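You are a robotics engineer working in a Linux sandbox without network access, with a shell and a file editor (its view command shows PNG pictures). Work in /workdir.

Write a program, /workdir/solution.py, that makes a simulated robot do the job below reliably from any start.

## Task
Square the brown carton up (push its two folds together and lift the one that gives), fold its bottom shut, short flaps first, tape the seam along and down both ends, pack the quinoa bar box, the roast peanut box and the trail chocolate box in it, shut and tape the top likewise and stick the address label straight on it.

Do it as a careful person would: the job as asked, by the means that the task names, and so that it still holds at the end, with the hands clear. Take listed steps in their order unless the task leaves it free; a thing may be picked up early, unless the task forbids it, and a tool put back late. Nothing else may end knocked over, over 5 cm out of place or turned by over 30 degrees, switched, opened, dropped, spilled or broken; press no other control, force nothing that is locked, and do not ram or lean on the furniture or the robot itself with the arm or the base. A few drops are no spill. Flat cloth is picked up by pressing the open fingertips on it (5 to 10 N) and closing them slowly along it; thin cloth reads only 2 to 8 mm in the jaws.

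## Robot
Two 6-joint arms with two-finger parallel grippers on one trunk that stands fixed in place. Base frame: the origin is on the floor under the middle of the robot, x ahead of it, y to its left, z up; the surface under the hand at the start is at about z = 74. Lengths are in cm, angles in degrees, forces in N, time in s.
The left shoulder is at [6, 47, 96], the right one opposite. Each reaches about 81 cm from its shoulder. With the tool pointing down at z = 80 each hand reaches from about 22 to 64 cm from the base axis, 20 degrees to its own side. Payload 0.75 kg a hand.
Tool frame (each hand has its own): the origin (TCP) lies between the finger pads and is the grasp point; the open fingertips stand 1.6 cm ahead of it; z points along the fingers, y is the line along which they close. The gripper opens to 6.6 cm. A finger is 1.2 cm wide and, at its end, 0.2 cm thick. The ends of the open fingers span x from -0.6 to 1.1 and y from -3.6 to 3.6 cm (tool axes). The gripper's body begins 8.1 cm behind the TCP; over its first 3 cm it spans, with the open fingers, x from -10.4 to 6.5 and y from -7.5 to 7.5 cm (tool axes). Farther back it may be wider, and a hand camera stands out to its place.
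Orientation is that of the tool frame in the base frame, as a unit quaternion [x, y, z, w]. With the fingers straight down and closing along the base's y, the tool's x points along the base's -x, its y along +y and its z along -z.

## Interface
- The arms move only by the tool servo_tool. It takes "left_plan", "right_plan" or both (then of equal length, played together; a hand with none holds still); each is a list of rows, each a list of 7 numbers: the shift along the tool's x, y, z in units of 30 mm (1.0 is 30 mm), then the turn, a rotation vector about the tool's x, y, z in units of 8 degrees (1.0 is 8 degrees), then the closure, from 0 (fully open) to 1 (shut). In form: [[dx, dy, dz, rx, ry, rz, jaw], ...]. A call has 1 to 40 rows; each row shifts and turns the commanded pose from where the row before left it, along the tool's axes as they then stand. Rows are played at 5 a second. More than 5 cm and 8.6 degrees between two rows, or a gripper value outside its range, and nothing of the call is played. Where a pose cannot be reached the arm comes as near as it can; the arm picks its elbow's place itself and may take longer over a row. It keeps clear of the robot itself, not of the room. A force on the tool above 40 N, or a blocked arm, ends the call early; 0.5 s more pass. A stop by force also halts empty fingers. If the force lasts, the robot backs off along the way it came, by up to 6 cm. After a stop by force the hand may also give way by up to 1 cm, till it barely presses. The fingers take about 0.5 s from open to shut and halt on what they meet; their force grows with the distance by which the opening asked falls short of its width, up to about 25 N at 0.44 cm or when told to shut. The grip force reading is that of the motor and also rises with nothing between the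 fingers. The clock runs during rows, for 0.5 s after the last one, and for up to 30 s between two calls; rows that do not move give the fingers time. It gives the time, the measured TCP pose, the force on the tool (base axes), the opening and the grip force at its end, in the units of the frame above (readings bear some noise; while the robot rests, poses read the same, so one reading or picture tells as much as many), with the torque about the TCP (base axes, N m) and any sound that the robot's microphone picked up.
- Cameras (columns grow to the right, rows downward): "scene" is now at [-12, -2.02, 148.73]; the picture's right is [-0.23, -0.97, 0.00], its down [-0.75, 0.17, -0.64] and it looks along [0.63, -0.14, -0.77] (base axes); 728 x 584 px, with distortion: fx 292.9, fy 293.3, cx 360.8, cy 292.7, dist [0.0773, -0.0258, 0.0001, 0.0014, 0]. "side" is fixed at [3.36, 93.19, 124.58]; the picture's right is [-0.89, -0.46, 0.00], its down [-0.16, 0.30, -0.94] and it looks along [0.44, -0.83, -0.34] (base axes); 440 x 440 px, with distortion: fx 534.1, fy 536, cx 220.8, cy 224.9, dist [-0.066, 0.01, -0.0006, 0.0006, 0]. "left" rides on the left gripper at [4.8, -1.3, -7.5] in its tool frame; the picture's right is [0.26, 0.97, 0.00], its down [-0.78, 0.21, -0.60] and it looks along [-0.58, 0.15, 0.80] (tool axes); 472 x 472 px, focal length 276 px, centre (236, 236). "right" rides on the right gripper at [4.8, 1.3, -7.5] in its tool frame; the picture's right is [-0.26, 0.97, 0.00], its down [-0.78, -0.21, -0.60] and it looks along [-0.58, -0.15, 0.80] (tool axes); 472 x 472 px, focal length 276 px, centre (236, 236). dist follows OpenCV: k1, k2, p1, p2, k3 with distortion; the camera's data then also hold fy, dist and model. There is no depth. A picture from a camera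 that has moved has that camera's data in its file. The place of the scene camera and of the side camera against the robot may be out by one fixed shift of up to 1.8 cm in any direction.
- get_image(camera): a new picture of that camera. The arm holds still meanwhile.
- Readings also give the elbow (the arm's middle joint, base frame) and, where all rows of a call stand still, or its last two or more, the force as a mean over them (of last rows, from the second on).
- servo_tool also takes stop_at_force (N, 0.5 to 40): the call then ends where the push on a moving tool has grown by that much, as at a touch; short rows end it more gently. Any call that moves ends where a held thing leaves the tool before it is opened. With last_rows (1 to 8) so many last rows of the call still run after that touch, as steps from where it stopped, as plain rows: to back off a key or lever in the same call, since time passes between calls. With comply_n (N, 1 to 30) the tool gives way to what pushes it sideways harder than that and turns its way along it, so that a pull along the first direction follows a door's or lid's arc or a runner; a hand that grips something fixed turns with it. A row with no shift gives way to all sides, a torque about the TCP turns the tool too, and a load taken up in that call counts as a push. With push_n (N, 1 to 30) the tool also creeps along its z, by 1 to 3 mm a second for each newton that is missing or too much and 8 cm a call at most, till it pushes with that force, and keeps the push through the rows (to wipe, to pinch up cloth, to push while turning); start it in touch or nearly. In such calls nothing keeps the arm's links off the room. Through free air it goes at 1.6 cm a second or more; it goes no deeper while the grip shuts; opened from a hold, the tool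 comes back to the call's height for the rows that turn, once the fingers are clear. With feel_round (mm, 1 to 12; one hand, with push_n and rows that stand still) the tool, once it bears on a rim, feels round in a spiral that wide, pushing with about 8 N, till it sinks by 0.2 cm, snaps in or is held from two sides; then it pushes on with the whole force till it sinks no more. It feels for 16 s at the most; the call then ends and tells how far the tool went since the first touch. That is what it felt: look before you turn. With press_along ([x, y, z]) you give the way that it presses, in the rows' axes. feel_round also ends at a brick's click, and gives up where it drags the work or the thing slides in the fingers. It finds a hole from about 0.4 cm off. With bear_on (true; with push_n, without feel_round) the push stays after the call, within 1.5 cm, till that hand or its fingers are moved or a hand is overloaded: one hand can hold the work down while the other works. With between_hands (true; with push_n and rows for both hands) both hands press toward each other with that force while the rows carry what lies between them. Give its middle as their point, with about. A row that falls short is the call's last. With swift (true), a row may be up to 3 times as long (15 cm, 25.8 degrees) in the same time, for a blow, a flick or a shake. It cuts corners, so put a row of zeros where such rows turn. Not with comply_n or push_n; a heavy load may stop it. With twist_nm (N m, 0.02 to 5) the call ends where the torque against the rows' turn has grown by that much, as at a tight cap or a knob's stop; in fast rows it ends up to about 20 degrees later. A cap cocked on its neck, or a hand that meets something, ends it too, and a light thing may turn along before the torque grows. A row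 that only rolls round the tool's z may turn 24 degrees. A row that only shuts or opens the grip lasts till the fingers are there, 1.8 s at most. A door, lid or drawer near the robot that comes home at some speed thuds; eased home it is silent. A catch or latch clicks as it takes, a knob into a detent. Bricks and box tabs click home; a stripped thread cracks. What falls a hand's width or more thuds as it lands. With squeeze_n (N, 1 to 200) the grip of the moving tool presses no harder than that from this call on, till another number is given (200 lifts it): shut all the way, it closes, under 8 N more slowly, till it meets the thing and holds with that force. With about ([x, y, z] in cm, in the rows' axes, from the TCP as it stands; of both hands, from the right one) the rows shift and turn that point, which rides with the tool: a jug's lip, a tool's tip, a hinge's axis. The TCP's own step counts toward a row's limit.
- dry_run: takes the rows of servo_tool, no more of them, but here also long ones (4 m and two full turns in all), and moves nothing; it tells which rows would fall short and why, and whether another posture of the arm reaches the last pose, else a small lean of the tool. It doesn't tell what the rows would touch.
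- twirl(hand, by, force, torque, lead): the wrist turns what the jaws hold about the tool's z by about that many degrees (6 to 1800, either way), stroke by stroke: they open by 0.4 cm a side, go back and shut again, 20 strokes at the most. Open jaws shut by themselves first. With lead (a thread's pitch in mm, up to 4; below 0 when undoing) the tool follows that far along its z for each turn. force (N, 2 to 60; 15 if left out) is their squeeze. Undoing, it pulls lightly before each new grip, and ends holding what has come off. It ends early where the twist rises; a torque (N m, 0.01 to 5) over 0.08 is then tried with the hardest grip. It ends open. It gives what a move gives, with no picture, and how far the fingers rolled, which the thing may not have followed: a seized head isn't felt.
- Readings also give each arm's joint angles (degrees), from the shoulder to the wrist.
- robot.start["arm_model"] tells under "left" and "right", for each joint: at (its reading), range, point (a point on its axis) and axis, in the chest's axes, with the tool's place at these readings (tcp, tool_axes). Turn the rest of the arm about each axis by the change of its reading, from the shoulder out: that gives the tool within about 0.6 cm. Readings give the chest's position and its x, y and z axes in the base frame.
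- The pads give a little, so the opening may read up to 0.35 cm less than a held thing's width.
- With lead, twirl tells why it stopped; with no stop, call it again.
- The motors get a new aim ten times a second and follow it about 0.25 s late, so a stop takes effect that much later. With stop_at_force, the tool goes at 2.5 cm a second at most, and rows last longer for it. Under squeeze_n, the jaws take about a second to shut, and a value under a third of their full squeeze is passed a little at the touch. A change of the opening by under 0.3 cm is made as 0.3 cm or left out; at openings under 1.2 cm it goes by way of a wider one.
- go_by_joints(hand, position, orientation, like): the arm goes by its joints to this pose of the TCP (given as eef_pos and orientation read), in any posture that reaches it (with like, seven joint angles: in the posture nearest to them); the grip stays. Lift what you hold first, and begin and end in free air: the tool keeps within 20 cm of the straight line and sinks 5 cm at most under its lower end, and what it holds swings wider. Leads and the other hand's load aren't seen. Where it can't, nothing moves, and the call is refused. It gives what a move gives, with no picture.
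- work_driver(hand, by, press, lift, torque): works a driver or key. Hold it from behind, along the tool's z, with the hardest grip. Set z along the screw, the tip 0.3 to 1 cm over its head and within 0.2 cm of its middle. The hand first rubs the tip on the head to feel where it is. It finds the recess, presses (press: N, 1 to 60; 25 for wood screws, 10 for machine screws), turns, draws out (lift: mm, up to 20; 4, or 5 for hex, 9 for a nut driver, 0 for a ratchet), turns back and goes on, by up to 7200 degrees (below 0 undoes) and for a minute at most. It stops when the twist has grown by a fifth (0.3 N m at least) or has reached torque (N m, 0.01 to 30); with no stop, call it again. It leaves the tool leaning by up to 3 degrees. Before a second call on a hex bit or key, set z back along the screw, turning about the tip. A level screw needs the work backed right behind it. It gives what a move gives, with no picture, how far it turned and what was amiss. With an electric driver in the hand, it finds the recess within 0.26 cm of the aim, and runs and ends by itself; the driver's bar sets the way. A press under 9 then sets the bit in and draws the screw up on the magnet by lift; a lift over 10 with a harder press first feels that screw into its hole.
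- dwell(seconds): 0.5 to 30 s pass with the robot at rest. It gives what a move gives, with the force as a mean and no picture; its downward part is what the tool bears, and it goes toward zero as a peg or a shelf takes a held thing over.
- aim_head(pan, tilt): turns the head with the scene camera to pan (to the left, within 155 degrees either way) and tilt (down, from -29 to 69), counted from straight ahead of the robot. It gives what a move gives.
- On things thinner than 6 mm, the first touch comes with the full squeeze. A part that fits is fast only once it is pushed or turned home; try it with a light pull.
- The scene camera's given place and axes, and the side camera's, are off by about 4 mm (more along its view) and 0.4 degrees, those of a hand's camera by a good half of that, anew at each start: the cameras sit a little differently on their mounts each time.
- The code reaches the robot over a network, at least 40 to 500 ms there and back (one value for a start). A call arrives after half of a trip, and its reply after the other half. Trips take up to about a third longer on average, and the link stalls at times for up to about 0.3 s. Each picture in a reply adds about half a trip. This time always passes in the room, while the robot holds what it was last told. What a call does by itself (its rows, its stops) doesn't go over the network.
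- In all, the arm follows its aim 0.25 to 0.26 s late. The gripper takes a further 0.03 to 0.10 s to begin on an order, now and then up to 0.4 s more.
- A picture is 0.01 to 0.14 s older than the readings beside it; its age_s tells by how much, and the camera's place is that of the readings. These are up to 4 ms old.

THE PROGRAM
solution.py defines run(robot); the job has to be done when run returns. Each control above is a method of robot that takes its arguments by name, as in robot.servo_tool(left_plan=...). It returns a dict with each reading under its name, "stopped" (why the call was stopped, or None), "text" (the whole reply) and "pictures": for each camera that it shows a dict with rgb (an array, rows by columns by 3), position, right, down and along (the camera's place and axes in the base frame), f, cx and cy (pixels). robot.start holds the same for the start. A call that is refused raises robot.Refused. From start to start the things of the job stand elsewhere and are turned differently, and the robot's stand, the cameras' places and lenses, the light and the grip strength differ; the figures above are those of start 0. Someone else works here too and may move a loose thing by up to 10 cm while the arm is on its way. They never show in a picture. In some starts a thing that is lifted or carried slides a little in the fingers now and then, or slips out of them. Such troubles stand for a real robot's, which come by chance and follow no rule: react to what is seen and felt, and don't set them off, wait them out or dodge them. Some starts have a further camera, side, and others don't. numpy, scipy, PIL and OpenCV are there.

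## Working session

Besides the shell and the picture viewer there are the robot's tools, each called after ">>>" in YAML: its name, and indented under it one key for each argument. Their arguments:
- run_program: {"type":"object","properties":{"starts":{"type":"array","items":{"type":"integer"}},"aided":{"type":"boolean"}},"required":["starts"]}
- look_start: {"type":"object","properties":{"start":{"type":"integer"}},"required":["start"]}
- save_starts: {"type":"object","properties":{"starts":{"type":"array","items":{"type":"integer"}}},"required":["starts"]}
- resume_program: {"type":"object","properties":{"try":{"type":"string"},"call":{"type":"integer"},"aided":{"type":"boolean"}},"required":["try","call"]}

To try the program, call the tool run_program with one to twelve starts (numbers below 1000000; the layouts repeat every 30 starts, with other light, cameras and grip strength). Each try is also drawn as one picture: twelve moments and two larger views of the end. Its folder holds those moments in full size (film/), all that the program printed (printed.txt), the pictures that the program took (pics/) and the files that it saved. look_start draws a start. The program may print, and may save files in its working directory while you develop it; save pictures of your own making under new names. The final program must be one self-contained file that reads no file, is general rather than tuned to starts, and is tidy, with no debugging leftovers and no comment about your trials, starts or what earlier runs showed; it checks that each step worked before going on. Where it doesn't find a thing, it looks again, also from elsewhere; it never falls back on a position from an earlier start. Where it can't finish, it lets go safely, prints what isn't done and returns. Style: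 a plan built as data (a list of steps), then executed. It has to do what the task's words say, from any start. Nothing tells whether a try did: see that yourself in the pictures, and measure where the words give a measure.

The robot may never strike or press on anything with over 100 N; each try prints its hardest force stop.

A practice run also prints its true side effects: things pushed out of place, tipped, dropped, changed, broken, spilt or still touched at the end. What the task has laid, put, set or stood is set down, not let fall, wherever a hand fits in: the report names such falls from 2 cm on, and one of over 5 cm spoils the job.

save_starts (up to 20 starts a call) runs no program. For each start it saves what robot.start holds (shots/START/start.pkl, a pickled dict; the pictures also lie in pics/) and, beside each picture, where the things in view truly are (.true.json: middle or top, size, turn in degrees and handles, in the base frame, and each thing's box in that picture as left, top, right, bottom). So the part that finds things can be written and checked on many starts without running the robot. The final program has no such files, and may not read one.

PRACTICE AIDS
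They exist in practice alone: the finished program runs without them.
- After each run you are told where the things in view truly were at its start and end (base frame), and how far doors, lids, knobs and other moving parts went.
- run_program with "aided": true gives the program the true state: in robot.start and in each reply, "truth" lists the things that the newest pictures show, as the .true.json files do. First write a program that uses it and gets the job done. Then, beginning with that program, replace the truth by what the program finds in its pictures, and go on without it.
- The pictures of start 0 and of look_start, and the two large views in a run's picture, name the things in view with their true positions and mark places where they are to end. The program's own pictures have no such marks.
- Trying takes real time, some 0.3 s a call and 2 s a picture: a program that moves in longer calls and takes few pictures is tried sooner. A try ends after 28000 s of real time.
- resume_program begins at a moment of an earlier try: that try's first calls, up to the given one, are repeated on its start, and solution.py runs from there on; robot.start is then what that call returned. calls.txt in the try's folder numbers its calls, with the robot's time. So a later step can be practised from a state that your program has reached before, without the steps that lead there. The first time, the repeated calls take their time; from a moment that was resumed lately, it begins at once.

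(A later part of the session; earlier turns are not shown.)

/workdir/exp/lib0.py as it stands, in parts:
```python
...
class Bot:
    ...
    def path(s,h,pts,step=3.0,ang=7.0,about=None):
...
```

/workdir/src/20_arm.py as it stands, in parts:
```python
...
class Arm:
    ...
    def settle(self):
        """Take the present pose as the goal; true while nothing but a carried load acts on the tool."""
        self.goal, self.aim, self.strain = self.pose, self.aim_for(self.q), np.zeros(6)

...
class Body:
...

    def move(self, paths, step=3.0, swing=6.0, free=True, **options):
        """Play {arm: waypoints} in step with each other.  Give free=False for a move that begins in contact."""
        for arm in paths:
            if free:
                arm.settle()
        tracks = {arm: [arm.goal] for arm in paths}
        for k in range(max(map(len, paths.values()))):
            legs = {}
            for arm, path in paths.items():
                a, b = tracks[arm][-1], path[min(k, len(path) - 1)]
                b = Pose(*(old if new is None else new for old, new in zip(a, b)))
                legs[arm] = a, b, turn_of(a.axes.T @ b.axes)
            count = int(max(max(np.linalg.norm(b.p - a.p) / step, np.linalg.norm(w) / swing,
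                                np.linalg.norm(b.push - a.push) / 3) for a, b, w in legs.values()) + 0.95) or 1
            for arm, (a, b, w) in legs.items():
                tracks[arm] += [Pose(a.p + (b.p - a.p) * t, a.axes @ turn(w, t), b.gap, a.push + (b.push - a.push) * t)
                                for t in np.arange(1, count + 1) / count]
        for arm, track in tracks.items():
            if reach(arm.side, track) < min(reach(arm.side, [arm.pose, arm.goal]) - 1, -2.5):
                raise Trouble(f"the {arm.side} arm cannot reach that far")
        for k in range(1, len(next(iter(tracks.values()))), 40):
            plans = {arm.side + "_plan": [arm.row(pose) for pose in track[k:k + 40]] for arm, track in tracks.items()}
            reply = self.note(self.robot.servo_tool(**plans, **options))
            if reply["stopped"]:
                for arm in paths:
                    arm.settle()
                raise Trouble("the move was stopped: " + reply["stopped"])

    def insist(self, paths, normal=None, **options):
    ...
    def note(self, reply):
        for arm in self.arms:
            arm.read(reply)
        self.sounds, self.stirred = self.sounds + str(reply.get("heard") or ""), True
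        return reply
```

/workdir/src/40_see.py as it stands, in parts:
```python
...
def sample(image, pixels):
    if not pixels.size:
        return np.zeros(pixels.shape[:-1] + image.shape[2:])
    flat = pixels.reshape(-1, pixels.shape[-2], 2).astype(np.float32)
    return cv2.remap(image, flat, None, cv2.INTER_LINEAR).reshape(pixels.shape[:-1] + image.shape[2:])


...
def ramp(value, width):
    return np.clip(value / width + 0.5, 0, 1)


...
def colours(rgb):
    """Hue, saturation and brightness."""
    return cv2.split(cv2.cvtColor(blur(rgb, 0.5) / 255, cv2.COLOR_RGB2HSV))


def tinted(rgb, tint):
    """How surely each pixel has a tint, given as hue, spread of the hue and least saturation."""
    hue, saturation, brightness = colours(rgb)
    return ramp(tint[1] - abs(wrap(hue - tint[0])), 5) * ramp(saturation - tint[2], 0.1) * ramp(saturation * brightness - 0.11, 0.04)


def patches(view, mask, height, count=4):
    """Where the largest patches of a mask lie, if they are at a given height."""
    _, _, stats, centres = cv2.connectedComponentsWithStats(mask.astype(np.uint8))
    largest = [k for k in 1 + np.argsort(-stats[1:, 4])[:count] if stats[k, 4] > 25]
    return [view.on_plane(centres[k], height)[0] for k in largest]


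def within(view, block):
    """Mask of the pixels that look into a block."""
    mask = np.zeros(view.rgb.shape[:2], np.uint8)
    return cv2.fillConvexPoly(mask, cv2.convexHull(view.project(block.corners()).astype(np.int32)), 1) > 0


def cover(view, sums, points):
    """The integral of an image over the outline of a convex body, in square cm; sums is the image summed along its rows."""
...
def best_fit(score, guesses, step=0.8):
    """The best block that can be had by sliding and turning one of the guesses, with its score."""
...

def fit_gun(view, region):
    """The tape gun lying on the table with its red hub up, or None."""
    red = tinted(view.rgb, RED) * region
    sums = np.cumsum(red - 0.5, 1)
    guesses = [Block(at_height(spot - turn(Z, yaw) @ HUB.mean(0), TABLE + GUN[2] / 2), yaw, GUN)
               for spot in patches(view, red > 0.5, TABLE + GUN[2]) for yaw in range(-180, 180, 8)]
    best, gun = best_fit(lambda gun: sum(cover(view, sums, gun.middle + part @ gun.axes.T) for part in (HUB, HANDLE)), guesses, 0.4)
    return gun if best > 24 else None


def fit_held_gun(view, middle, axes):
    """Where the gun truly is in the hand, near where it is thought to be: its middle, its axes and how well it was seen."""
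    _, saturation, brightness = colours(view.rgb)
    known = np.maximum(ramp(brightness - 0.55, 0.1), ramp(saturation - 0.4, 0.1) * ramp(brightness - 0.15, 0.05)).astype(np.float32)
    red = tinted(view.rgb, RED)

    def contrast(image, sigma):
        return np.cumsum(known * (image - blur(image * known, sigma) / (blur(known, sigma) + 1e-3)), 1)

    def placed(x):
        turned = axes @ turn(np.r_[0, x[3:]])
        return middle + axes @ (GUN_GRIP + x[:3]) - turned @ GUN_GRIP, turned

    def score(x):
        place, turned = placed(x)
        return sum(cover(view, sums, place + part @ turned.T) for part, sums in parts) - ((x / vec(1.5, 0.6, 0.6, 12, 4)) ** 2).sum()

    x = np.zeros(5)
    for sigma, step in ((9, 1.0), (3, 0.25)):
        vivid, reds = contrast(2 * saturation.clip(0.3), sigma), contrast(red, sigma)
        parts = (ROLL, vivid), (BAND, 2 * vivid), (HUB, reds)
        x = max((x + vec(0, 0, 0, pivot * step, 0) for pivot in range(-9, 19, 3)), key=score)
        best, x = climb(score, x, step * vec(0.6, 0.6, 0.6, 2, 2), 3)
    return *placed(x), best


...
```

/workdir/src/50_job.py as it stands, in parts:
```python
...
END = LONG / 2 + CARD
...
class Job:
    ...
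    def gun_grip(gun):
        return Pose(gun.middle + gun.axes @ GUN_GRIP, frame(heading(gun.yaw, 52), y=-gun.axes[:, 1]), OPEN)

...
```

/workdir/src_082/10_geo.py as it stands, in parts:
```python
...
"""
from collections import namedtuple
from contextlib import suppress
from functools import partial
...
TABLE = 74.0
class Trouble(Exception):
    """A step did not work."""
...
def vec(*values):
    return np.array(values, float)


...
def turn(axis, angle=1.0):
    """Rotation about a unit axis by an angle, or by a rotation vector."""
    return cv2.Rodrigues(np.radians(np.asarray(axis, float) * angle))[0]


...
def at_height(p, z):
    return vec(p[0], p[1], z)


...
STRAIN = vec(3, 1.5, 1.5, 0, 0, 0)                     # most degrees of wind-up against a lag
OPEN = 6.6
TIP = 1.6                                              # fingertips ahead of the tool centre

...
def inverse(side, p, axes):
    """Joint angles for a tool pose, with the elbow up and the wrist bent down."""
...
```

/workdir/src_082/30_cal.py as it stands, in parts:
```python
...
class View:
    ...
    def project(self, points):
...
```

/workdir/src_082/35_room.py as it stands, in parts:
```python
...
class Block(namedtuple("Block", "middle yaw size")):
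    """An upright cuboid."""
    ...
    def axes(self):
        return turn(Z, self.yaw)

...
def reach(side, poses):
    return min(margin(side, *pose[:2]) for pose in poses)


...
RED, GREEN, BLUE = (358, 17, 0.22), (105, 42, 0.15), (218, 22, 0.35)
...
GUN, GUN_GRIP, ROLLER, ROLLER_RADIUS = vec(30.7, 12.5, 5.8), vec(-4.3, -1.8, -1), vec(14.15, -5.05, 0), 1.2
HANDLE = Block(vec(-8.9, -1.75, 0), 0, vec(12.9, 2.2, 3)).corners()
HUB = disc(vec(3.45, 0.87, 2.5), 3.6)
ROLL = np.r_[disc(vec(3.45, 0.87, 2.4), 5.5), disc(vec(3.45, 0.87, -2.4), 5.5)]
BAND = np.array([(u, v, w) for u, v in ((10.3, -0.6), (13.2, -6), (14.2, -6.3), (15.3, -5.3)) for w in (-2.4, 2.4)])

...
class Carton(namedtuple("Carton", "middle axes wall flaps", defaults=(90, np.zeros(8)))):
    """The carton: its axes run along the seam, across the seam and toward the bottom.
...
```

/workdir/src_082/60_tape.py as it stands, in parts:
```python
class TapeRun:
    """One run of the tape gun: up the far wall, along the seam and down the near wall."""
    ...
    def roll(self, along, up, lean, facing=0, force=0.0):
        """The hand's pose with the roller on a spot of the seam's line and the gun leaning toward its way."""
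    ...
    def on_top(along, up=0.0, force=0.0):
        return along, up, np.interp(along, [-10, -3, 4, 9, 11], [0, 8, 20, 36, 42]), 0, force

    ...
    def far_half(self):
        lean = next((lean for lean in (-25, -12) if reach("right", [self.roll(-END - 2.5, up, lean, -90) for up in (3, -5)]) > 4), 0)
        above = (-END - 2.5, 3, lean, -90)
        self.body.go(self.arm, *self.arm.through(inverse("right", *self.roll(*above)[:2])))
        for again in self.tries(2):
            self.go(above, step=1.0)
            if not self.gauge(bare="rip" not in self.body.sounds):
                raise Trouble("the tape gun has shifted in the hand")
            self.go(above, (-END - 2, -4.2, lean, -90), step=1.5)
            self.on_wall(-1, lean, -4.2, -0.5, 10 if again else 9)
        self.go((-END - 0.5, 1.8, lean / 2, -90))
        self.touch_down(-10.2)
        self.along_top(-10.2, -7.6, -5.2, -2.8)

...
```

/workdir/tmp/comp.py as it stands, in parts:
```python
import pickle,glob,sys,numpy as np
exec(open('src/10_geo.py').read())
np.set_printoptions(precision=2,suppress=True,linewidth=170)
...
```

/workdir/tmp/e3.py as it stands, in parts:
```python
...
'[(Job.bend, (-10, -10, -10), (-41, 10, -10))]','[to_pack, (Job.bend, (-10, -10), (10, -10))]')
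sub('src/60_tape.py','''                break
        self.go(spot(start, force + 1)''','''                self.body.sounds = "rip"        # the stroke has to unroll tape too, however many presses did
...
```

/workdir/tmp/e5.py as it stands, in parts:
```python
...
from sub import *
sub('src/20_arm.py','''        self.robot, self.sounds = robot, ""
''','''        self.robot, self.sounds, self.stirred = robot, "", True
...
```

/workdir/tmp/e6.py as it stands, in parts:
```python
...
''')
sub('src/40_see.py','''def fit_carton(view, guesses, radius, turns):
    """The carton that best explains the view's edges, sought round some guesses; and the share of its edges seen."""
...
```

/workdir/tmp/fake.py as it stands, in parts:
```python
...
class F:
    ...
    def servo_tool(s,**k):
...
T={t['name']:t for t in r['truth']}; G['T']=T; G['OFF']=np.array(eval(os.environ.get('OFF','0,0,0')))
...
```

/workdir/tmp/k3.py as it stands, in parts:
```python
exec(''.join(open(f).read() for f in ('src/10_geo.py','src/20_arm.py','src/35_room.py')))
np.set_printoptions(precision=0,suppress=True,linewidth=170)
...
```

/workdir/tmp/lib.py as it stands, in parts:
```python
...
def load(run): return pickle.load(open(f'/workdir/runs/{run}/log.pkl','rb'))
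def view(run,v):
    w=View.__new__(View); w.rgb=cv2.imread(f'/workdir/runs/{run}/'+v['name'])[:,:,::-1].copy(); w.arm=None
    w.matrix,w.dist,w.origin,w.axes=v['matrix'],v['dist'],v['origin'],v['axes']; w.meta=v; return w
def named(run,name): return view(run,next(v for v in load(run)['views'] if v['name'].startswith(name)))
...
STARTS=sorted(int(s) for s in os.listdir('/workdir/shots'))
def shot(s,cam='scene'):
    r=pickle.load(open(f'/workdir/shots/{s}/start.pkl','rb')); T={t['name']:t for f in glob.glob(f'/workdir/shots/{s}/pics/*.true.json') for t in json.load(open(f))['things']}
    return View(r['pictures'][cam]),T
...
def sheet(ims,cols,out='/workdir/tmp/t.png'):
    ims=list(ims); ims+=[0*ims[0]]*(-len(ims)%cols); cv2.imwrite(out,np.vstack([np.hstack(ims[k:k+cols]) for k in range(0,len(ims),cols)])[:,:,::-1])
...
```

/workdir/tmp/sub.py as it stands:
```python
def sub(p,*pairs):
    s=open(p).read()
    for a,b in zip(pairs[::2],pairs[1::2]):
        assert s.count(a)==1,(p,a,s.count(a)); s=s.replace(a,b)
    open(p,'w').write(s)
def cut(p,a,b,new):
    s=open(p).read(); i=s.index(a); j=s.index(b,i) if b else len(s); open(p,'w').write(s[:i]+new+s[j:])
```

View /workdir/tmp/a.png

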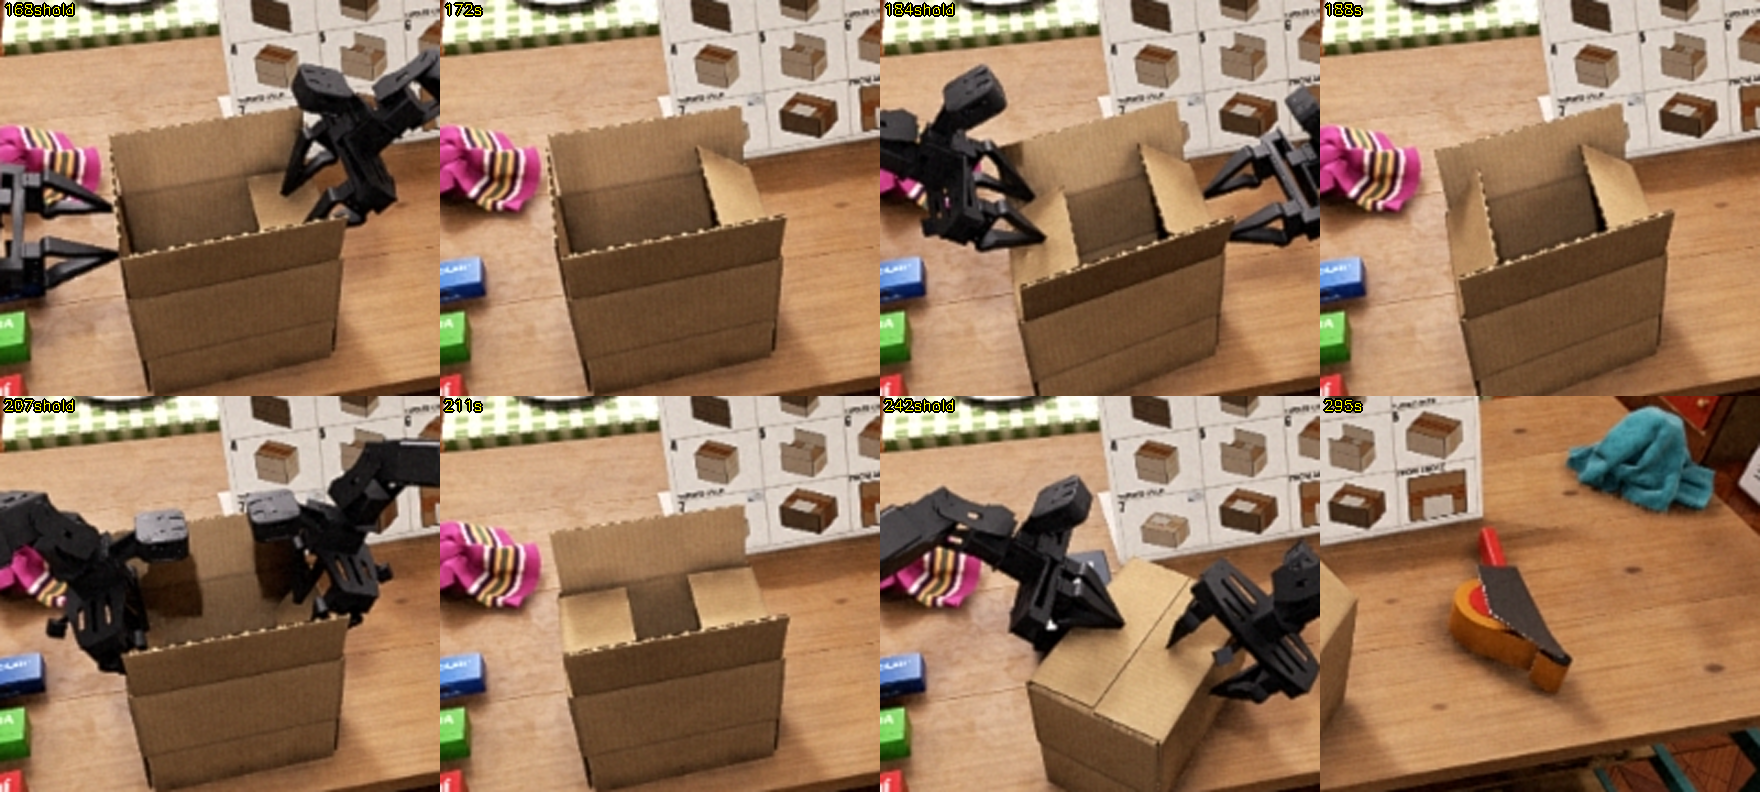

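```bash
cd /workdir && cp -r src src_083 && cat tmp/fake.py && cat tmp/sub.py && ls exp && cat exp/diag.py exp/part.py; python3 - <<'E'
import sys
sys.path.insert(0,'tmp')
from lib import *
class J: pass
for x,y,yaw,z in ((42,-12,138,86.6),(42.1,-11.6,140,86.6),(44,-11,143,86.6),(44,-11,133,86.6),(40,-13,138,86.6),(36.5,-14.5,138,86.6),(42,-12,138,79.4)):
    job=J(); job.carton=Carton(vec(x,y,z),turn(Z,yaw)); job.body=None; job.right=J()
    gun=Block(vec(68,-66,77),0,GUN); grip=Job.gun_grip(gun); job.gun_hold=grip.axes.T@gun.axes@turn(Y,10); job.right.lever=job.gun_hold@(ROLLER-GUN_GRIP)
    run=TapeRun(job); print(x,y,yaw,z)
    for lean in (-25,-18,-12,-6,0):
        print('  ',lean,[ (int(inverse('right',*run.roll(a,u,lean,-90)[:2])[2]),int(reach('right',[run.roll(a,u,lean,-90)]))) for a,u in ((-END-2.5,3),(-END-0.5,1.8),(-END,-0.5),(-END-2,-4.2))])
    print('   top',[int(inverse('right',*run.roll(*run.on_top(a,0.8))[:2])[2]) for a in (-10.2,-5,0,5,10)], [int(inverse('right',*run.roll(*s)[:2])[2]) for s in ((END+3,-4,36,90),(END+3,6,25,90),(0,8,10))])
E
```

```text
# kinematic stand-in: fake.py [start]
import sys,pickle,numpy as np,os,io,contextlib,json,glob
from scipy.spatial.transform import Rotation as Rot
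G={'FAKE':True}; src=''.join(open(f).read() for f in sorted(glob.glob('src/[0-8]*.py')))+open('src/dev_pre.py').read()+'SNAP=None\n'+open('src/dev_post.py').read()+open('exp/all.py').read(); D='/tmp/fk'+sys.argv[1]+os.environ.get('SEED',''); os.makedirs(D,exist_ok=True); os.chdir(D); exec(src,G)
class F:
    class Refused(Exception): pass
    def __init__(s,r):
        s.start=dict(r); s.r=dict(r); s.c={}; s.d={}
        for i,h in enumerate(('left','right')):
            q=np.delete(r[h+'_joint angles'],2); s.d[h]=G['SNAP']['arms'][i]['drift'] if G['SNAP'] else np.zeros(6); s.c[h]=G['SNAP']['arms'][i]['aim'] if G['SNAP'] else G['forward'](h,q-G['sag'](q))
    def servo_tool(s,**k):
        for h in('left','right'):
            for row in k.get(h+'_plan',[]):
                p,R=s.c[h]; row=np.array(row)
                if not k.get('swift') and(np.linalg.norm(row[:3])*3>5 or np.linalg.norm(row[3:6])*8>8.6): print('!! long row',row)
                s.c[h]=p+R@row[:3]*3,R@Rot.from_rotvec(np.radians(row[3:6]*8)).as_matrix(); q=G['inverse'](h,*s.c[h]); q=q+G['sag'](q)
                old=np.delete(s.r[h+'_joint angles'],2); q=np.clip(old,q-G['FRICTION'],q+G['FRICTION'])
                if abs(q-old).max()>30: print('!! jump',h,old.round(),q.round())
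                s.r[h+'_joint angles']=list(np.insert(q,2,0)); s.r[h+'_opening']=6.6*(1-row[6])
        s.r['stopped']=None
        if k.get('squeeze_n')==12: s.r['left_opening']=4.8
        if k.get('squeeze_n')==200: s.r['right_opening']=2.2
        s.r['heard']='rip, snap' if np.random.rand()<float(os.environ.get('RIP',1)) else ''
        return dict(s.r)
    def get_image(s,camera): return dict(pictures={camera:dict(rgb=np.zeros((8,8,3),np.uint8),f=1,cx=1,cy=1,position=[0,0,0],right=[1,0,0],down=[0,1,0],along=[0,0,1])})
    def dwell(s,**k): return dict(s.r)
    aim_head=dwell
if G['SNAP']: r=dict(G['SNAP']['reading'],text='')
else:
    s=sys.argv[1]; r=pickle.load(open(f'/workdir/shots/{s}/start.pkl','rb')); r['text']=''; r['truth']=[t for f in glob.glob(f'/workdir/shots/{s}/pics/*.true.json') for t in json.load(open(f))['things']]
if not G['SNAP'] and not any('gun' in t['name'] for t in r['truth']): r['truth'].append(dict(name='red tape gun',centre=[57,-66,76.9],yaw=0,size=[30.7,12.5,5.8],handles=[[48,-68,76.9]]))
if not G['SNAP'] and not any('brown carton'==t['name'] for t in r['truth']): r['truth']+=[dict(name='brown carton',centre=[48,-26,74.2],yaw=-88,tilt=0)]
T={t['name']:t for t in r['truth']}; G['T']=T; G['OFF']=np.array(eval(os.environ.get('OFF','0,0,0')))
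exec("""
def _blk(t): return Block(vec(*t['centre']), t['yaw'], vec(*t['size']))
CORNER = vec(32.5 if T['quinoa bar box']['centre'][0] > 38 else 27, 35.5 if T['roast peanut box']['centre'][1] > 7 else 25.5, TABLE)
import os; SEED = os.environ.get('SEED'); RNG = np.random.default_rng(int(SEED or 0)); U = lambda a, b=None: RNG.uniform(*((-a, a) if b is None else (a, b))) * bool(SEED)
if SEED:
    CORNER = vec(*[(27, 25.5), (32.5, 25.5), (32.5, 35.5)][int(SEED) % 3], TABLE) + vec(U(0.7), U(0.7), 0)
    for k, (x0, x1, y0, y1, a0, a1) in {'brown carton': (12, 22, -58, -51, -106, -70), 'quinoa bar box': (8, 11, -36, -31, -40, 30), 'roast peanut box': (8, 11, -25, -22, -25, 30),
            'trail chocolate box': (19, 22, -32, -27, -110, -65), 'address label': (28, 33.5, -32, -26, -128, -70), 'red tape gun': (17, 31, -97, -86, -15, 18)}.items():
        T[k] = dict(T[k], centre=at_height(CORNER + vec(U(x0, x1), U(y0, y1), 0), T[k]['centre'][2]), yaw=U(a0, a1))
def jitter(g, d, a, w=0): return g._replace(middle=g.middle + d * U(0, 1) ** 0.5 * heading(U(180)), axes=turn(Z, U(a)) @ g.axes, wall=89 + U(w) if w else g.wall)
W = {k: _blk(T[k]) for k in BOXES}; c = T['brown carton']; a = heading(c['yaw']); W['c'] = Carton(c['centre'] + 7.5 * a, np.column_stack([a, Z, np.cross(a, Z)]), 2); N = [0]
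solve_errors = lambda v: (np.zeros((3, 12)), 999, 999); find_corner = lambda v: CORNER; within = lambda *a: np.ones((8, 8), bool)
fit_box = lambda v, n, r: W[n]; W['g'] = _blk(T['red tape gun']); fit_gun = lambda *a: W['g']; hook(Job, 'withdraw', lambda *a: 'lay_gun_ready' in [f.name for f in traceback.extract_stack()] and W.update(g=JOB.home)); cover = lambda *a: 99; printed_on = lambda *a: True
fit_label = lambda *a: None if JOB.left.gap == 0 else Block(vec(*T['address label']['centre']), T['address label']['yaw'] + 90, LABEL)
fit_held_gun = lambda v, m, A: (m, A, 9); taped = lambda v, s, a: np.ones(len(s), bool)
def fit_carton(v, gs, *a):
    who = [f.name for f in traceback.extract_stack()]; g = W['c']
    if 'draw_flat' in who:
        N[0] += 1
        if N[0] > 1: a = heading(-90 + U(5.5)); g = Carton(JOB.flat_spot() + vec(U(1.6), U(1.6), 0) + 18.5 * a, np.column_stack([a, Z, np.cross(a, Z)]), 2)
    elif 'square_up' in who: w = 25 if g.wall < 9 else 89 + U(5); g = jitter(g._replace(wall=w, middle=g.middle + g.axes[:, 0] * (7.5 * (cos(w) - cos(g.wall)) - 1.8)), 0.7, 1.5)
    elif not gs[-1].lying: g = gs[-1]
    if 'fold_long' in who and 'check_flaps' in who: g = g._replace(middle=g.middle + OFF)
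    if 'check_turned' in who: g = jitter(gs[-1], 1.5, 5, 4)
    if 'swing' in who and JOB.hoped: g = jitter(g, 1.4, 3, 4)
    if 'check_flaps' in who: g = jitter(g, 2.5, 4) if 'fold_short' in who else jitter(g, 1.2, 3)
    W['c'] = g = g.resting(g.middle); return g, .5
hook(Job, 'slide_box', lambda r, s, n, goal: W.__setitem__(n, W[n]._replace(middle=goal)))
hook(Job, 'slide_box', None, lambda s, n, goal: ('pack' in s.robot.step or 'V' in os.environ) and print('SLIDE', n, s.things[n][:2], goal, s.things['carton'], s.things['feeder'][:2]))
def moved(r, s, pose): n = min(BOXES, key=lambda n: np.linalg.norm(W[n].middle - LAST[0].p)); W[n] = Block(at_height(pose.p, W[n].middle[2]), -90, W[n].size)
LAST = [0]; hook(Job, 'take_box', lambda r, *a: LAST.__setitem__(0, r)); hook(Job, 'set_down', moved)
Arm.lag = property(lambda s: np.zeros(3)); Arm.stiffen = lambda *a: 0; WARN = {}
def row(a, pose):
    pts = hand_points(pose); J = JOB
    for k, b in [('table', TABLETOP), ('platform', TRUNK)] + [(k, J.things[k]) for k in ('feeder',) if k in J.things] + [('board', Block(CORNER + vec(52, -62, 15), 0, vec(20, 46, 30)))]:
        d = b.distance(pts).min()
        if d < (-0.1 if k == 'table' else 1.0) and d < WARN.get((J.robot.step, a.side, k), 9): WARN[J.robot.step, a.side, k] = round(float(d), 1)
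hook(Arm, 'row', None, row)
import os; MARG = {}
if 'PACK' in os.environ: SPOTS['packing'] = eval(os.environ['PACK'])
def marg(a, pose):
    k = JOB.robot.step.split()[0] + a.side[0]
    MARG[k] = min(MARG.get(k, 99), round(margin(a.side, *pose[:2])))
hook(Arm, 'row', None, marg); FIRST = []; hook(Trouble, '__init__', lambda *a: FIRST.append((JOB.carton.middle, round(JOB.carton.seam[1]), JOB.home[:2], JOB.things.get('trail chocolate box', '  ')[:2])))
""",G)
o=io.StringIO()
with contextlib.redirect_stdout(o): G['run'](F(r))
print(o.getvalue()[:600].strip(),G['WARN'] or '')
if 'TROUBLE' in o.getvalue(): L=list(open('notes.txt')); k=next(k for k,l in enumerate(L) if 'TROUBLE' in l); print(G['CORNER'],G['FIRST'][0], L[k].split('[(')[1][:260])
if 'MARG' in os.environ: print(' '.join(f'{k}:{v}' for k,v in G['MARG'].items() if v<4))
def sub(p,*pairs):
    s=open(p).read()
    for a,b in zip(pairs[::2],pairs[1::2]):
        assert s.count(a)==1,(p,a,s.count(a)); s=s.replace(a,b)
    open(p,'w').write(s)
def cut(p,a,b,new):
    s=open(p).read(); i=s.index(a); j=s.index(b,i) if b else len(s); open(p,'w').write(s[:i]+new+s[j:])
all.py
c1.py
creep.py
diag.py
e1.py
e10.py
e11.py
e2.py
e3.py
e4.py
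e5.py
e6.py
e7.py
e8.py
e9.py
f1.py
f2.py
f3.py
f4.py
f5.py
f6.py
f7.py
f8.py
f9.py
g1.py
g2.py
g3.py
g4.py
g5.py
g6.py
g7.py
g8.py
gs.py
h1.py
h2.py
h3.py
lib0.py
part.py
roll.py
su.py
truth.py
PICS = 1
def dev(job):
    steps(job, int(FROM) if SNAP else 0)
PICS = 2
def dev(job):
    a, b = FROM.split('-'); steps(job, int(a), int(b))
42 -12 138 86.6
   -25 [(39, 15), (51, 27), (57, 33), (59, 33)]
   -18 [(47, 23), (56, 32), (63, 39), (65, 39)]
   -12 [(53, 29), (61, 37), (67, 43), (70, 44)]
   -6 [(59, 35), (66, 42), (72, 48), (75, 47)]
   0 [(64, 40), (70, 46), (76, 46), (80, 41)]
   top [73, 80, 83, 81, 72] [72, 58, 65]
42.1 -11.6 140 86.6
   -25 [(29, 5), (44, 20), (52, 28), (53, 29)]
   -18 [(41, 17), (51, 27), (58, 34), (60, 36)]
   -12 [(48, 24), (57, 33), (63, 39), (66, 41)]
   -6 [(55, 31), (62, 38), (68, 44), (72, 46)]
   0 [(61, 37), (67, 43), (73, 48), (77, 43)]
   top [71, 79, 83, 82, 74] [75, 60, 64]
44 -11 143 86.6
   -25 [(11, -12), (11, -12), (28, 4), (28, 4)]
   -18 [(11, -12), (29, 5), (41, 17), (43, 19)]
   -12 [(22, -1), (40, 16), (49, 25), (52, 28)]
   -6 [(37, 13), (49, 25), (56, 32), (60, 36)]
   0 [(47, 23), (56, 32), (63, 39), (66, 42)]
   top [61, 72, 79, 80, 76] [78, 62, 59]
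44 -11 133 86.6
   -25 [(44, 20), (54, 30), (60, 36), (62, 35)]
   -18 [(50, 26), (58, 34), (64, 40), (67, 40)]
   -12 [(54, 30), (62, 38), (68, 44), (71, 44)]
   -6 [(59, 35), (65, 41), (71, 47), (75, 44)]
   0 [(63, 39), (68, 44), (74, 45), (79, 40)]
   top [71, 76, 76, 72, 57] [57, 39, 58]
40 -13 138 86.6
   -25 [(51, 27), (60, 36), (66, 42), (67, 38)]
   -18 [(57, 33), (65, 41), (70, 46), (73, 44)]
   -12 [(62, 38), (69, 45), (74, 50), (77, 48)]
   -6 [(67, 43), (73, 49), (78, 49), (82, 45)]
   0 [(71, 47), (76, 49), (82, 45), (86, 40)]
   top [79, 86, 88, 85, 76] [76, 62, 71]
36.5 -14.5 138 86.6
   -25 [(65, 41), (73, 46), (78, 50), (79, 46)]
   -18 [(70, 46), (76, 51), (82, 55), (84, 51)]
   -12 [(74, 50), (80, 56), (85, 52), (88, 49)]
   -6 [(78, 54), (83, 52), (88, 48), (91, 44)]
   0 [(81, 51), (86, 47), (91, 43), (95, 38)]
   top [89, 94, 95, 92, 81] [81, 68, 79]
42 -12 138 79.4
   -25 [(57, 32), (65, 35), (69, 35), (68, 31)]
   -18 [(64, 38), (70, 41), (75, 41), (75, 37)]
   -12 [(69, 43), (75, 46), (79, 45), (80, 41)]
   -6 [(74, 47), (79, 43), (84, 40), (85, 36)]
   0 [(79, 42), (84, 38), (88, 34), (90, 30)]
   top [87, 93, 96, 93, 83] [81, 74, 83]
```

```bash
cd /workdir && python3 - <<'E'
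import sys
sys.path.insert(0,'tmp')
from sub import *
sub('src/10_geo.py','from collections import namedtuple\n','import re\nfrom collections import namedtuple\n',
'OPEN = 6.6\n','STRAIGHT = 48                                          # elbow angle below which friction reads as a large force\nOPEN = 6.6\n')
sub('src/20_arm.py','''    def move(self, paths, step=3.0, swing=6.0, free=True, **options):
        """Play {arm: waypoints} in step with each other.  Give free=False for a move that begins in contact."""
''','''    def move(self, paths, step=3.0, swing=6.0, free=True, alarms=2, **options):
        """Play {arm: waypoints} in step with each other.  Give free=False for a move that begins in contact.

        The move goes on after so many false alarms of force from a nearly straight arm.
        """
''','''            reply = self.note(self.robot.servo_tool(**plans, **options))
            if reply["stopped"]:
                for arm in paths:
                    arm.settle()
                raise Trouble("the move was stopped: " + reply["stopped"])
''','''            elbows = {arm: arm.q[2] for arm in paths}
            stopped = self.note(self.robot.servo_tool(**plans, **options))["stopped"]
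            if stopped:
                rest = {arm: [arm.goal] for arm in self.arms}
                for arm in self.arms:
                    arm.settle()
                alarm = re.search(r"row (\\d+) \\((\\w+) hand\\): the force", stopped)
                if not (alarm and alarms and any(arm.side == alarm[2] and min(elbows[arm], arm.q[2]) < STRAIGHT for arm in paths)):
                    raise Trouble("the move was stopped: " + stopped)
                rest.update({arm: track[k + int(alarm[1]) - 1:] or track[-1:] for arm, track in tracks.items()})
                return self.move(rest, min(step, 1.0), swing, alarms=alarms - 1, **options)
''')
sub('src/60_tape.py','''        lean = next((lean for lean in (-25, -12) if reach("right", [self.roll(-END - 2.5, up, lean, -90) for up in (3, -5)]) > 4), 0)
        above = (-END - 2.5, 3, lean, -90)
''','''        for lean in range(-25, 0, 4):
            above = (-END - 2.5, 3, lean + 10, -90)
            if inverse("right", *self.roll(*above)[:2])[2] > STRAIGHT - 5:
                break
''')
sub('src/40_see.py','''def fit_gun(view, region):
    """The tape gun lying on the table with its red hub up, or None."""
    red = tinted(view.rgb, RED) * region
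    sums = np.cumsum(red - 0.5, 1)
    guesses = [Block(at_height(spot - turn(Z, yaw) @ HUB.mean(0), TABLE + GUN[2] / 2), yaw, GUN)
               for spot in patches(view, red > 0.5, TABLE + GUN[2]) for yaw in range(-180, 180, 8)]
    best, gun = best_fit(lambda gun: sum(cover(view, sums, gun.middle + part @ gun.axes.T) for part in (HUB, HANDLE)), guesses, 0.4)
    return gun if best > 24 else None
''','''def fit_gun(view, region, over=False):
    """The tape gun lying on the table, or None.  Its red hub is up; if it has fallen over, a plate hides half of that."""
    red = tinted(view.rgb, RED) * region
    sums, parts = np.cumsum(red - 0.5, 1), (HUB[:13] * vec(1, -1, 0.9), HANDLE * vec(1, -1, 1)) if over else (HUB, HANDLE)
    guesses = [Block(at_height(spot - turn(Z, yaw) @ parts[0].mean(0), TABLE + GUN[2] / 2), yaw, GUN)
               for spot in patches(view, red > 0.5, TABLE + GUN[2]) for yaw in range(-180, 180, 8)]
    best, gun = best_fit(lambda gun: sum(cover(view, sums, gun.middle + part @ gun.axes.T) for part in parts), guesses, 0.4)
    return gun if best > (14 if over else 24) else None
''')
E
python3 - <<'E'
import sys
sys.path.insert(0,'/workdir/tmp')
import lib
from lib import *
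run='083_start13'; L=load(run)
print([ (e['n'],e['r']['left_force']) for e in L['log'] if 279<=e['n']<=283])
corner=L['snaps']['5']['job']['corner']; print(corner, L['snaps']['5']['job']['home'], L['snaps']['5']['job']['things']['gun'])
bf=lib.best_fit
def b(*a):
    r=bf(*a); print('   score %.1f'%r[0], r[1] and (r[1].middle, round(r[1].yaw)),end=''); return r
lib.best_fit=b
for n in ('030s','247s','267s','295s','301r','298l','254r'):
    v=named(run,n); reg=within(v, Block(corner + vec(21, -55, 2), 0, vec(42, 110, 4)))
    print(n,end='')
    for over in (False,True): fit_gun(v,reg,over)
    print()
E
```

```text
[(279, [-2.9, 3.5, 28.8]), (280, [-2.2, 3.9, 28.2]), (281, [-2.5, 3.7, 27.5]), (283, [-1.9, 4.5, 5.4])]
[32.8 25.  74. ] ('Block', array([ 67.2, -66.6,  76.9]), np.float64(0.8000000000000007), array([30.7, 12.5,  5.8])) ('Block', array([ 67.2, -66.6,  76.9]), np.float64(0.8000000000000007), array([30.7, 12.5,  5.8]))
030s   score 34.3 (array([ 67.2, -66.6,  76.9]), 1)   score 20.9 (array([ 67.3, -66.3,  76.9]), 20)
247s   score 34.5 (array([ 67.2, -66.6,  76.9]), 1)   score 20.6 (array([ 67.3, -66.3,  76.9]), 20)
267s   score 36.2 (array([ 65.4, -69.5,  76.9]), 3)   score 23.0 (array([ 65.4, -69.2,  76.9]), 22)
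295s   score 5.2 (array([38.8, 20.8, 76.9]), -154)   score 5.9 (array([ 56.4, -48.8,  76.9]), 166)
301r   score -4.2 (array([ 60.6, -49.4,  76.9]), -39)   score 3.2 (array([ 56.8, -48.6,  76.9]), 164)
298l   score 10.2 (array([34.8, 17.1, 76.9]), 38)   score 9.3 (array([32.9, 17.3, 76.9]), 75)
254r   score 33.7 (array([ 67.2, -66.6,  76.9]), 1)   score 10.0 (array([ 59.1, -69.1,  76.9]), -150)
```

```bash
cd /workdir && python3 - <<'E'
import sys
sys.path.insert(0,'/workdir/tmp')
from lib import *
run='083_start13'; ims=[]
for n in ('295s','301r'):
  v=named(run,n)
  for w in (2.9,1.5):
    A=turn(Z,167); us=np.arange(-18,18,0.05); vs=np.arange(-9,9,0.05)
    P=vec(56.3,-48.3,76.7)+np.stack(np.meshgrid(us,vs,w),-1)[:,:,0]@A.T
    im=sample(v.rgb.astype(np.float32),v.project(P)).clip(0,255).astype(np.uint8).copy()
    for u in range(-16,18,2):
        for t in range(-8,9,2): cv2.circle(im,(int((u+18)*20),int((t+9)*20)),3 if u==0 or t==0 else 1,(0,255,255),-1)
    ims.append(im)
sheet(ims,2)
E
```

```text
(no output)
```

View /workdir/tmp/t.png

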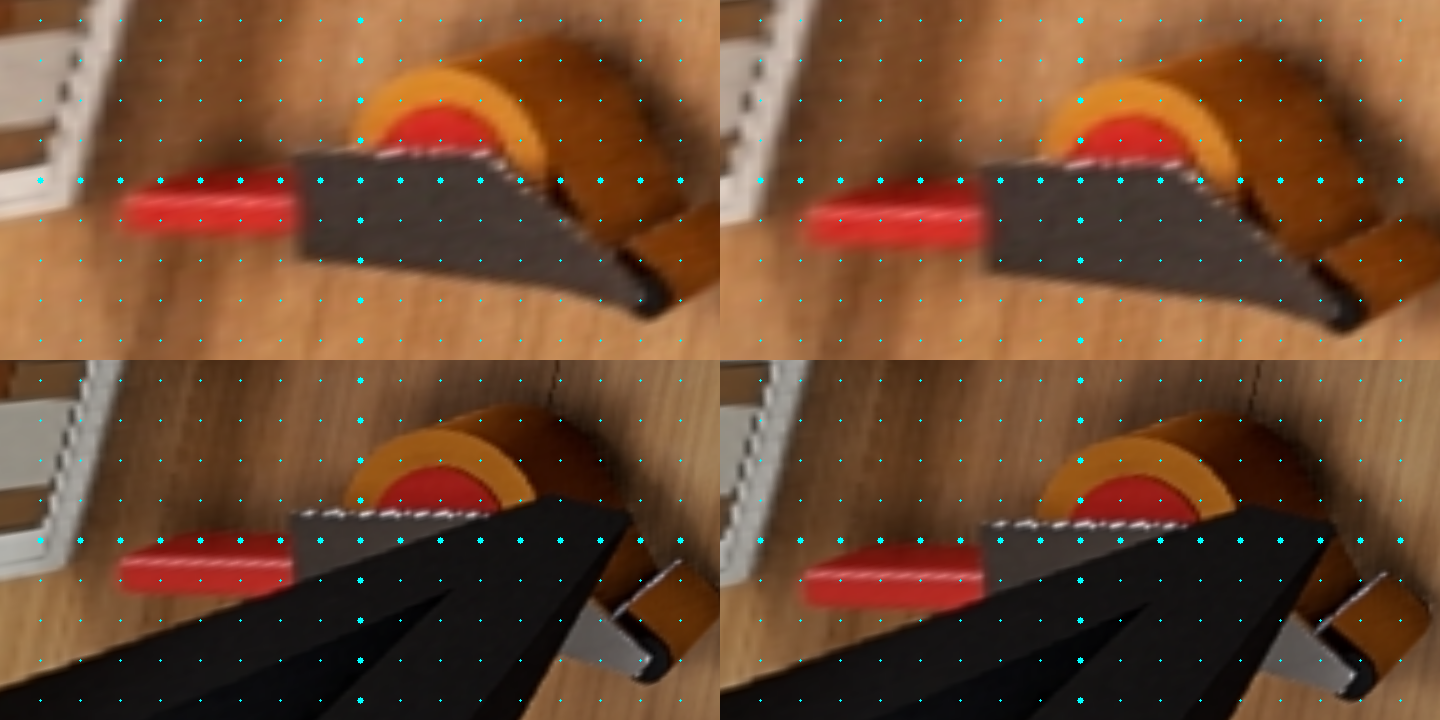

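```bash
cd /workdir && python3 - <<'E'
import sys
sys.path.insert(0,'tmp')
from sub import *
sub('src/35_room.py','''BAND = np.array''','''PLATE = np.array([(u, v, -2.8) for u, v in ((-3.2, 1.2), (6.5, 1.2), (14.3, -5.2), (14.3, -6.3), (-3.2, -3.9))])
BAND = np.array''')
cut('src/40_see.py','def fit_gun(','def fit_held_gun','''def fit_gun(view, region, side=1):
    """The tape gun lying on the table with its red hub up (side 1) or with its dark plate up (side -1), or None."""
    red, (_, saturation, brightness) = tinted(view.rgb, RED) * region, colours(view.rgb)
    reds, darks = np.cumsum([red - 0.5, ramp(0.38 - saturation, 0.1) * ramp(0.6 - brightness, 0.1) * region - 0.5], 2)
    parts = ((HANDLE, reds), (HUB, reds) if side > 0 else (PLATE, darks))
    guesses = [Block(at_height(spot - turn(Z, yaw) @ (part.mean(0) * vec(1, side, 0)), TABLE + GUN[2] / 2), yaw, GUN)
               for spot, part, yaw in product(patches(view, red > 0.5, TABLE + GUN[2]), (HUB, HANDLE), range(-180, 180, 8))]

    def scores(gun):
        return [cover(view, sums, gun.middle + part * vec(1, side, side) @ gun.axes.T) for part, sums in parts]

    best, gun = best_fit(lambda gun: sum(scores(gun)), guesses, 0.4)
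    return gun if best > 22 and min(scores(gun)) > 2 else None


''')
E
python3 - <<'E'
import sys,time
sys.path.insert(0,'/workdir/tmp')
import lib
from lib import *
run='083_start13'; L=load(run)
corner=L['snaps']['5']['job']['corner']
bf=lib.best_fit; cv=lib.cover; LAST=[]
def c(*a):
    r=cv(*a); LAST.append(r); return r
def b(*a):
    r=bf(*a)
    if r[1]: a[0](r[1]); print('   score',np.array(LAST[-2:]), r[1].middle, round(r[1].yaw),end='')
    return r
lib.best_fit=b; lib.cover=c
for n in ('030s','267s','295s','296s','310s','301r','298l','254r'):
    v=named(run,n); reg=within(v, Block(corner + vec(21, -55, 2), 0, vec(42, 110, 4)))
    print(n,end=''); t=time.time()
    for side in (1,-1): fit_gun(v,reg,side)
    print(' %.1fs'%(time.time()-t))
for s in STARTS:
    v,T=shot(s)
    if 'red tape gun' in T:
        print(s,end=''); g=fit_gun(v,within(v,Block(vec(30,25,74) + vec(21, -55, 2), 0, vec(46, 110, 4)))); print(g is not None,T['red tape gun']['centre'],T['red tape gun']['yaw'])
E
```

```text
030s   score [23.7 10.5] [ 67.2 -66.6  76.9] 1   score [ 23.7 -27.3] [ 67.3 -69.7  76.9] 3 0.5s
267s   score [24.8 11.3] [ 65.4 -69.5  76.9] 3   score [ 24.8 -27.6] [ 65.6 -72.4  76.9] 6 0.5s
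295s   score [-11.   16.2] [38.8 20.8 76.9] -154   score [ 3.6 15.2] [ 56.5 -48.5  76.9] -195 0.4s
296s   score [-11.1  16. ] [38.7 20.8 76.9] -154   score [ 3.4 15.4] [ 56.5 -48.4  76.9] 165 0.4s
310s   score [-11.   16.3] [38.8 20.9 76.9] -154   score [ 3.5 15.4] [ 56.5 -48.4  76.9] 165 0.4s
301r   score [-5.2  1.1] [ 60.6 -49.4  76.9] -39   score [ 1.8 30.5] [ 55.9 -48.6  76.9] 166 0.4s
298l   score [-2.2 12.4] [34.8 17.2 76.9] 38   score [2.6 0. ] [22.4  0.  76.9] -116 0.4s
254r   score [18.  15.8] [ 67.2 -66.6  76.9] 1   score [ 1.7 34. ] [ 66.3 -56.5  76.9] 131 0.3s
1   score [28.5 11.2] [ 58.6 -70.9  76.9] 14True [58.7, -69.9, 76.9] 14.0
3   score [24.  12.7] [ 52.6 -49.4  76.9] 14True [51.3, -49.6, 76.9] 15.0
5   score [24.  13.4] [ 57.4 -69.9  76.9] -6True [56.2, -69.1, 76.9] -6.0
9   score [23.4 13.6] [ 51.  -62.5  76.9] 4True [49.2, -62.9, 76.9] 3.0
11   score [24.4 12.5] [ 56.  -56.   76.9] 6True [55.4, -56.6, 76.9] 6.0
30   score [24.3 13.4] [ 53.9 -73.   76.9] -12True [52.6, -70.8, 76.9] -12.0
33   score [26.4 14.2] [ 51.5 -50.8  76.9] 16True [51.3, -49.6, 76.9] 15.0
36   score [23.6 11.6] [ 54.6 -68.8  76.9] 11True [53.6, -67.4, 76.9] 11.0
39   score [25.2 12.2] [ 50.8 -63.8  76.9] 3True [49.2, -62.9, 76.9] 3.0
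```

```bash
cd /workdir && python3 - <<'E'
import sys,time
sys.path.insert(0,'/workdir/tmp')
from lib import *
np.set_printoptions(precision=2)
run='083_start13'
for n in ('295s','301r'):
    v=named(run,n); h,s,b=colours(v.rgb); A=turn(Z,167)
    P=vec(56.3,-48.3,76.7)+np.array([(-2,0,2.9),(0,-0.5,2.9),(4,2,2.9),(8,3,2.9),(0,7,0),(6,8,0),(-8,-6,0)])@A.T
    print(sample(s,v.project(P)),sample(b,v.project(P)))
E
```

```text
[0.3  0.27 0.26 0.28 0.6  0.59 0.66] [0.27 0.26 0.27 0.28 0.7  0.73 0.54]
[0.23 0.22 0.1  0.07 0.1  0.37 0.64] [0.23 0.24 0.08 0.08 0.08 0.05 0.4 ]
```

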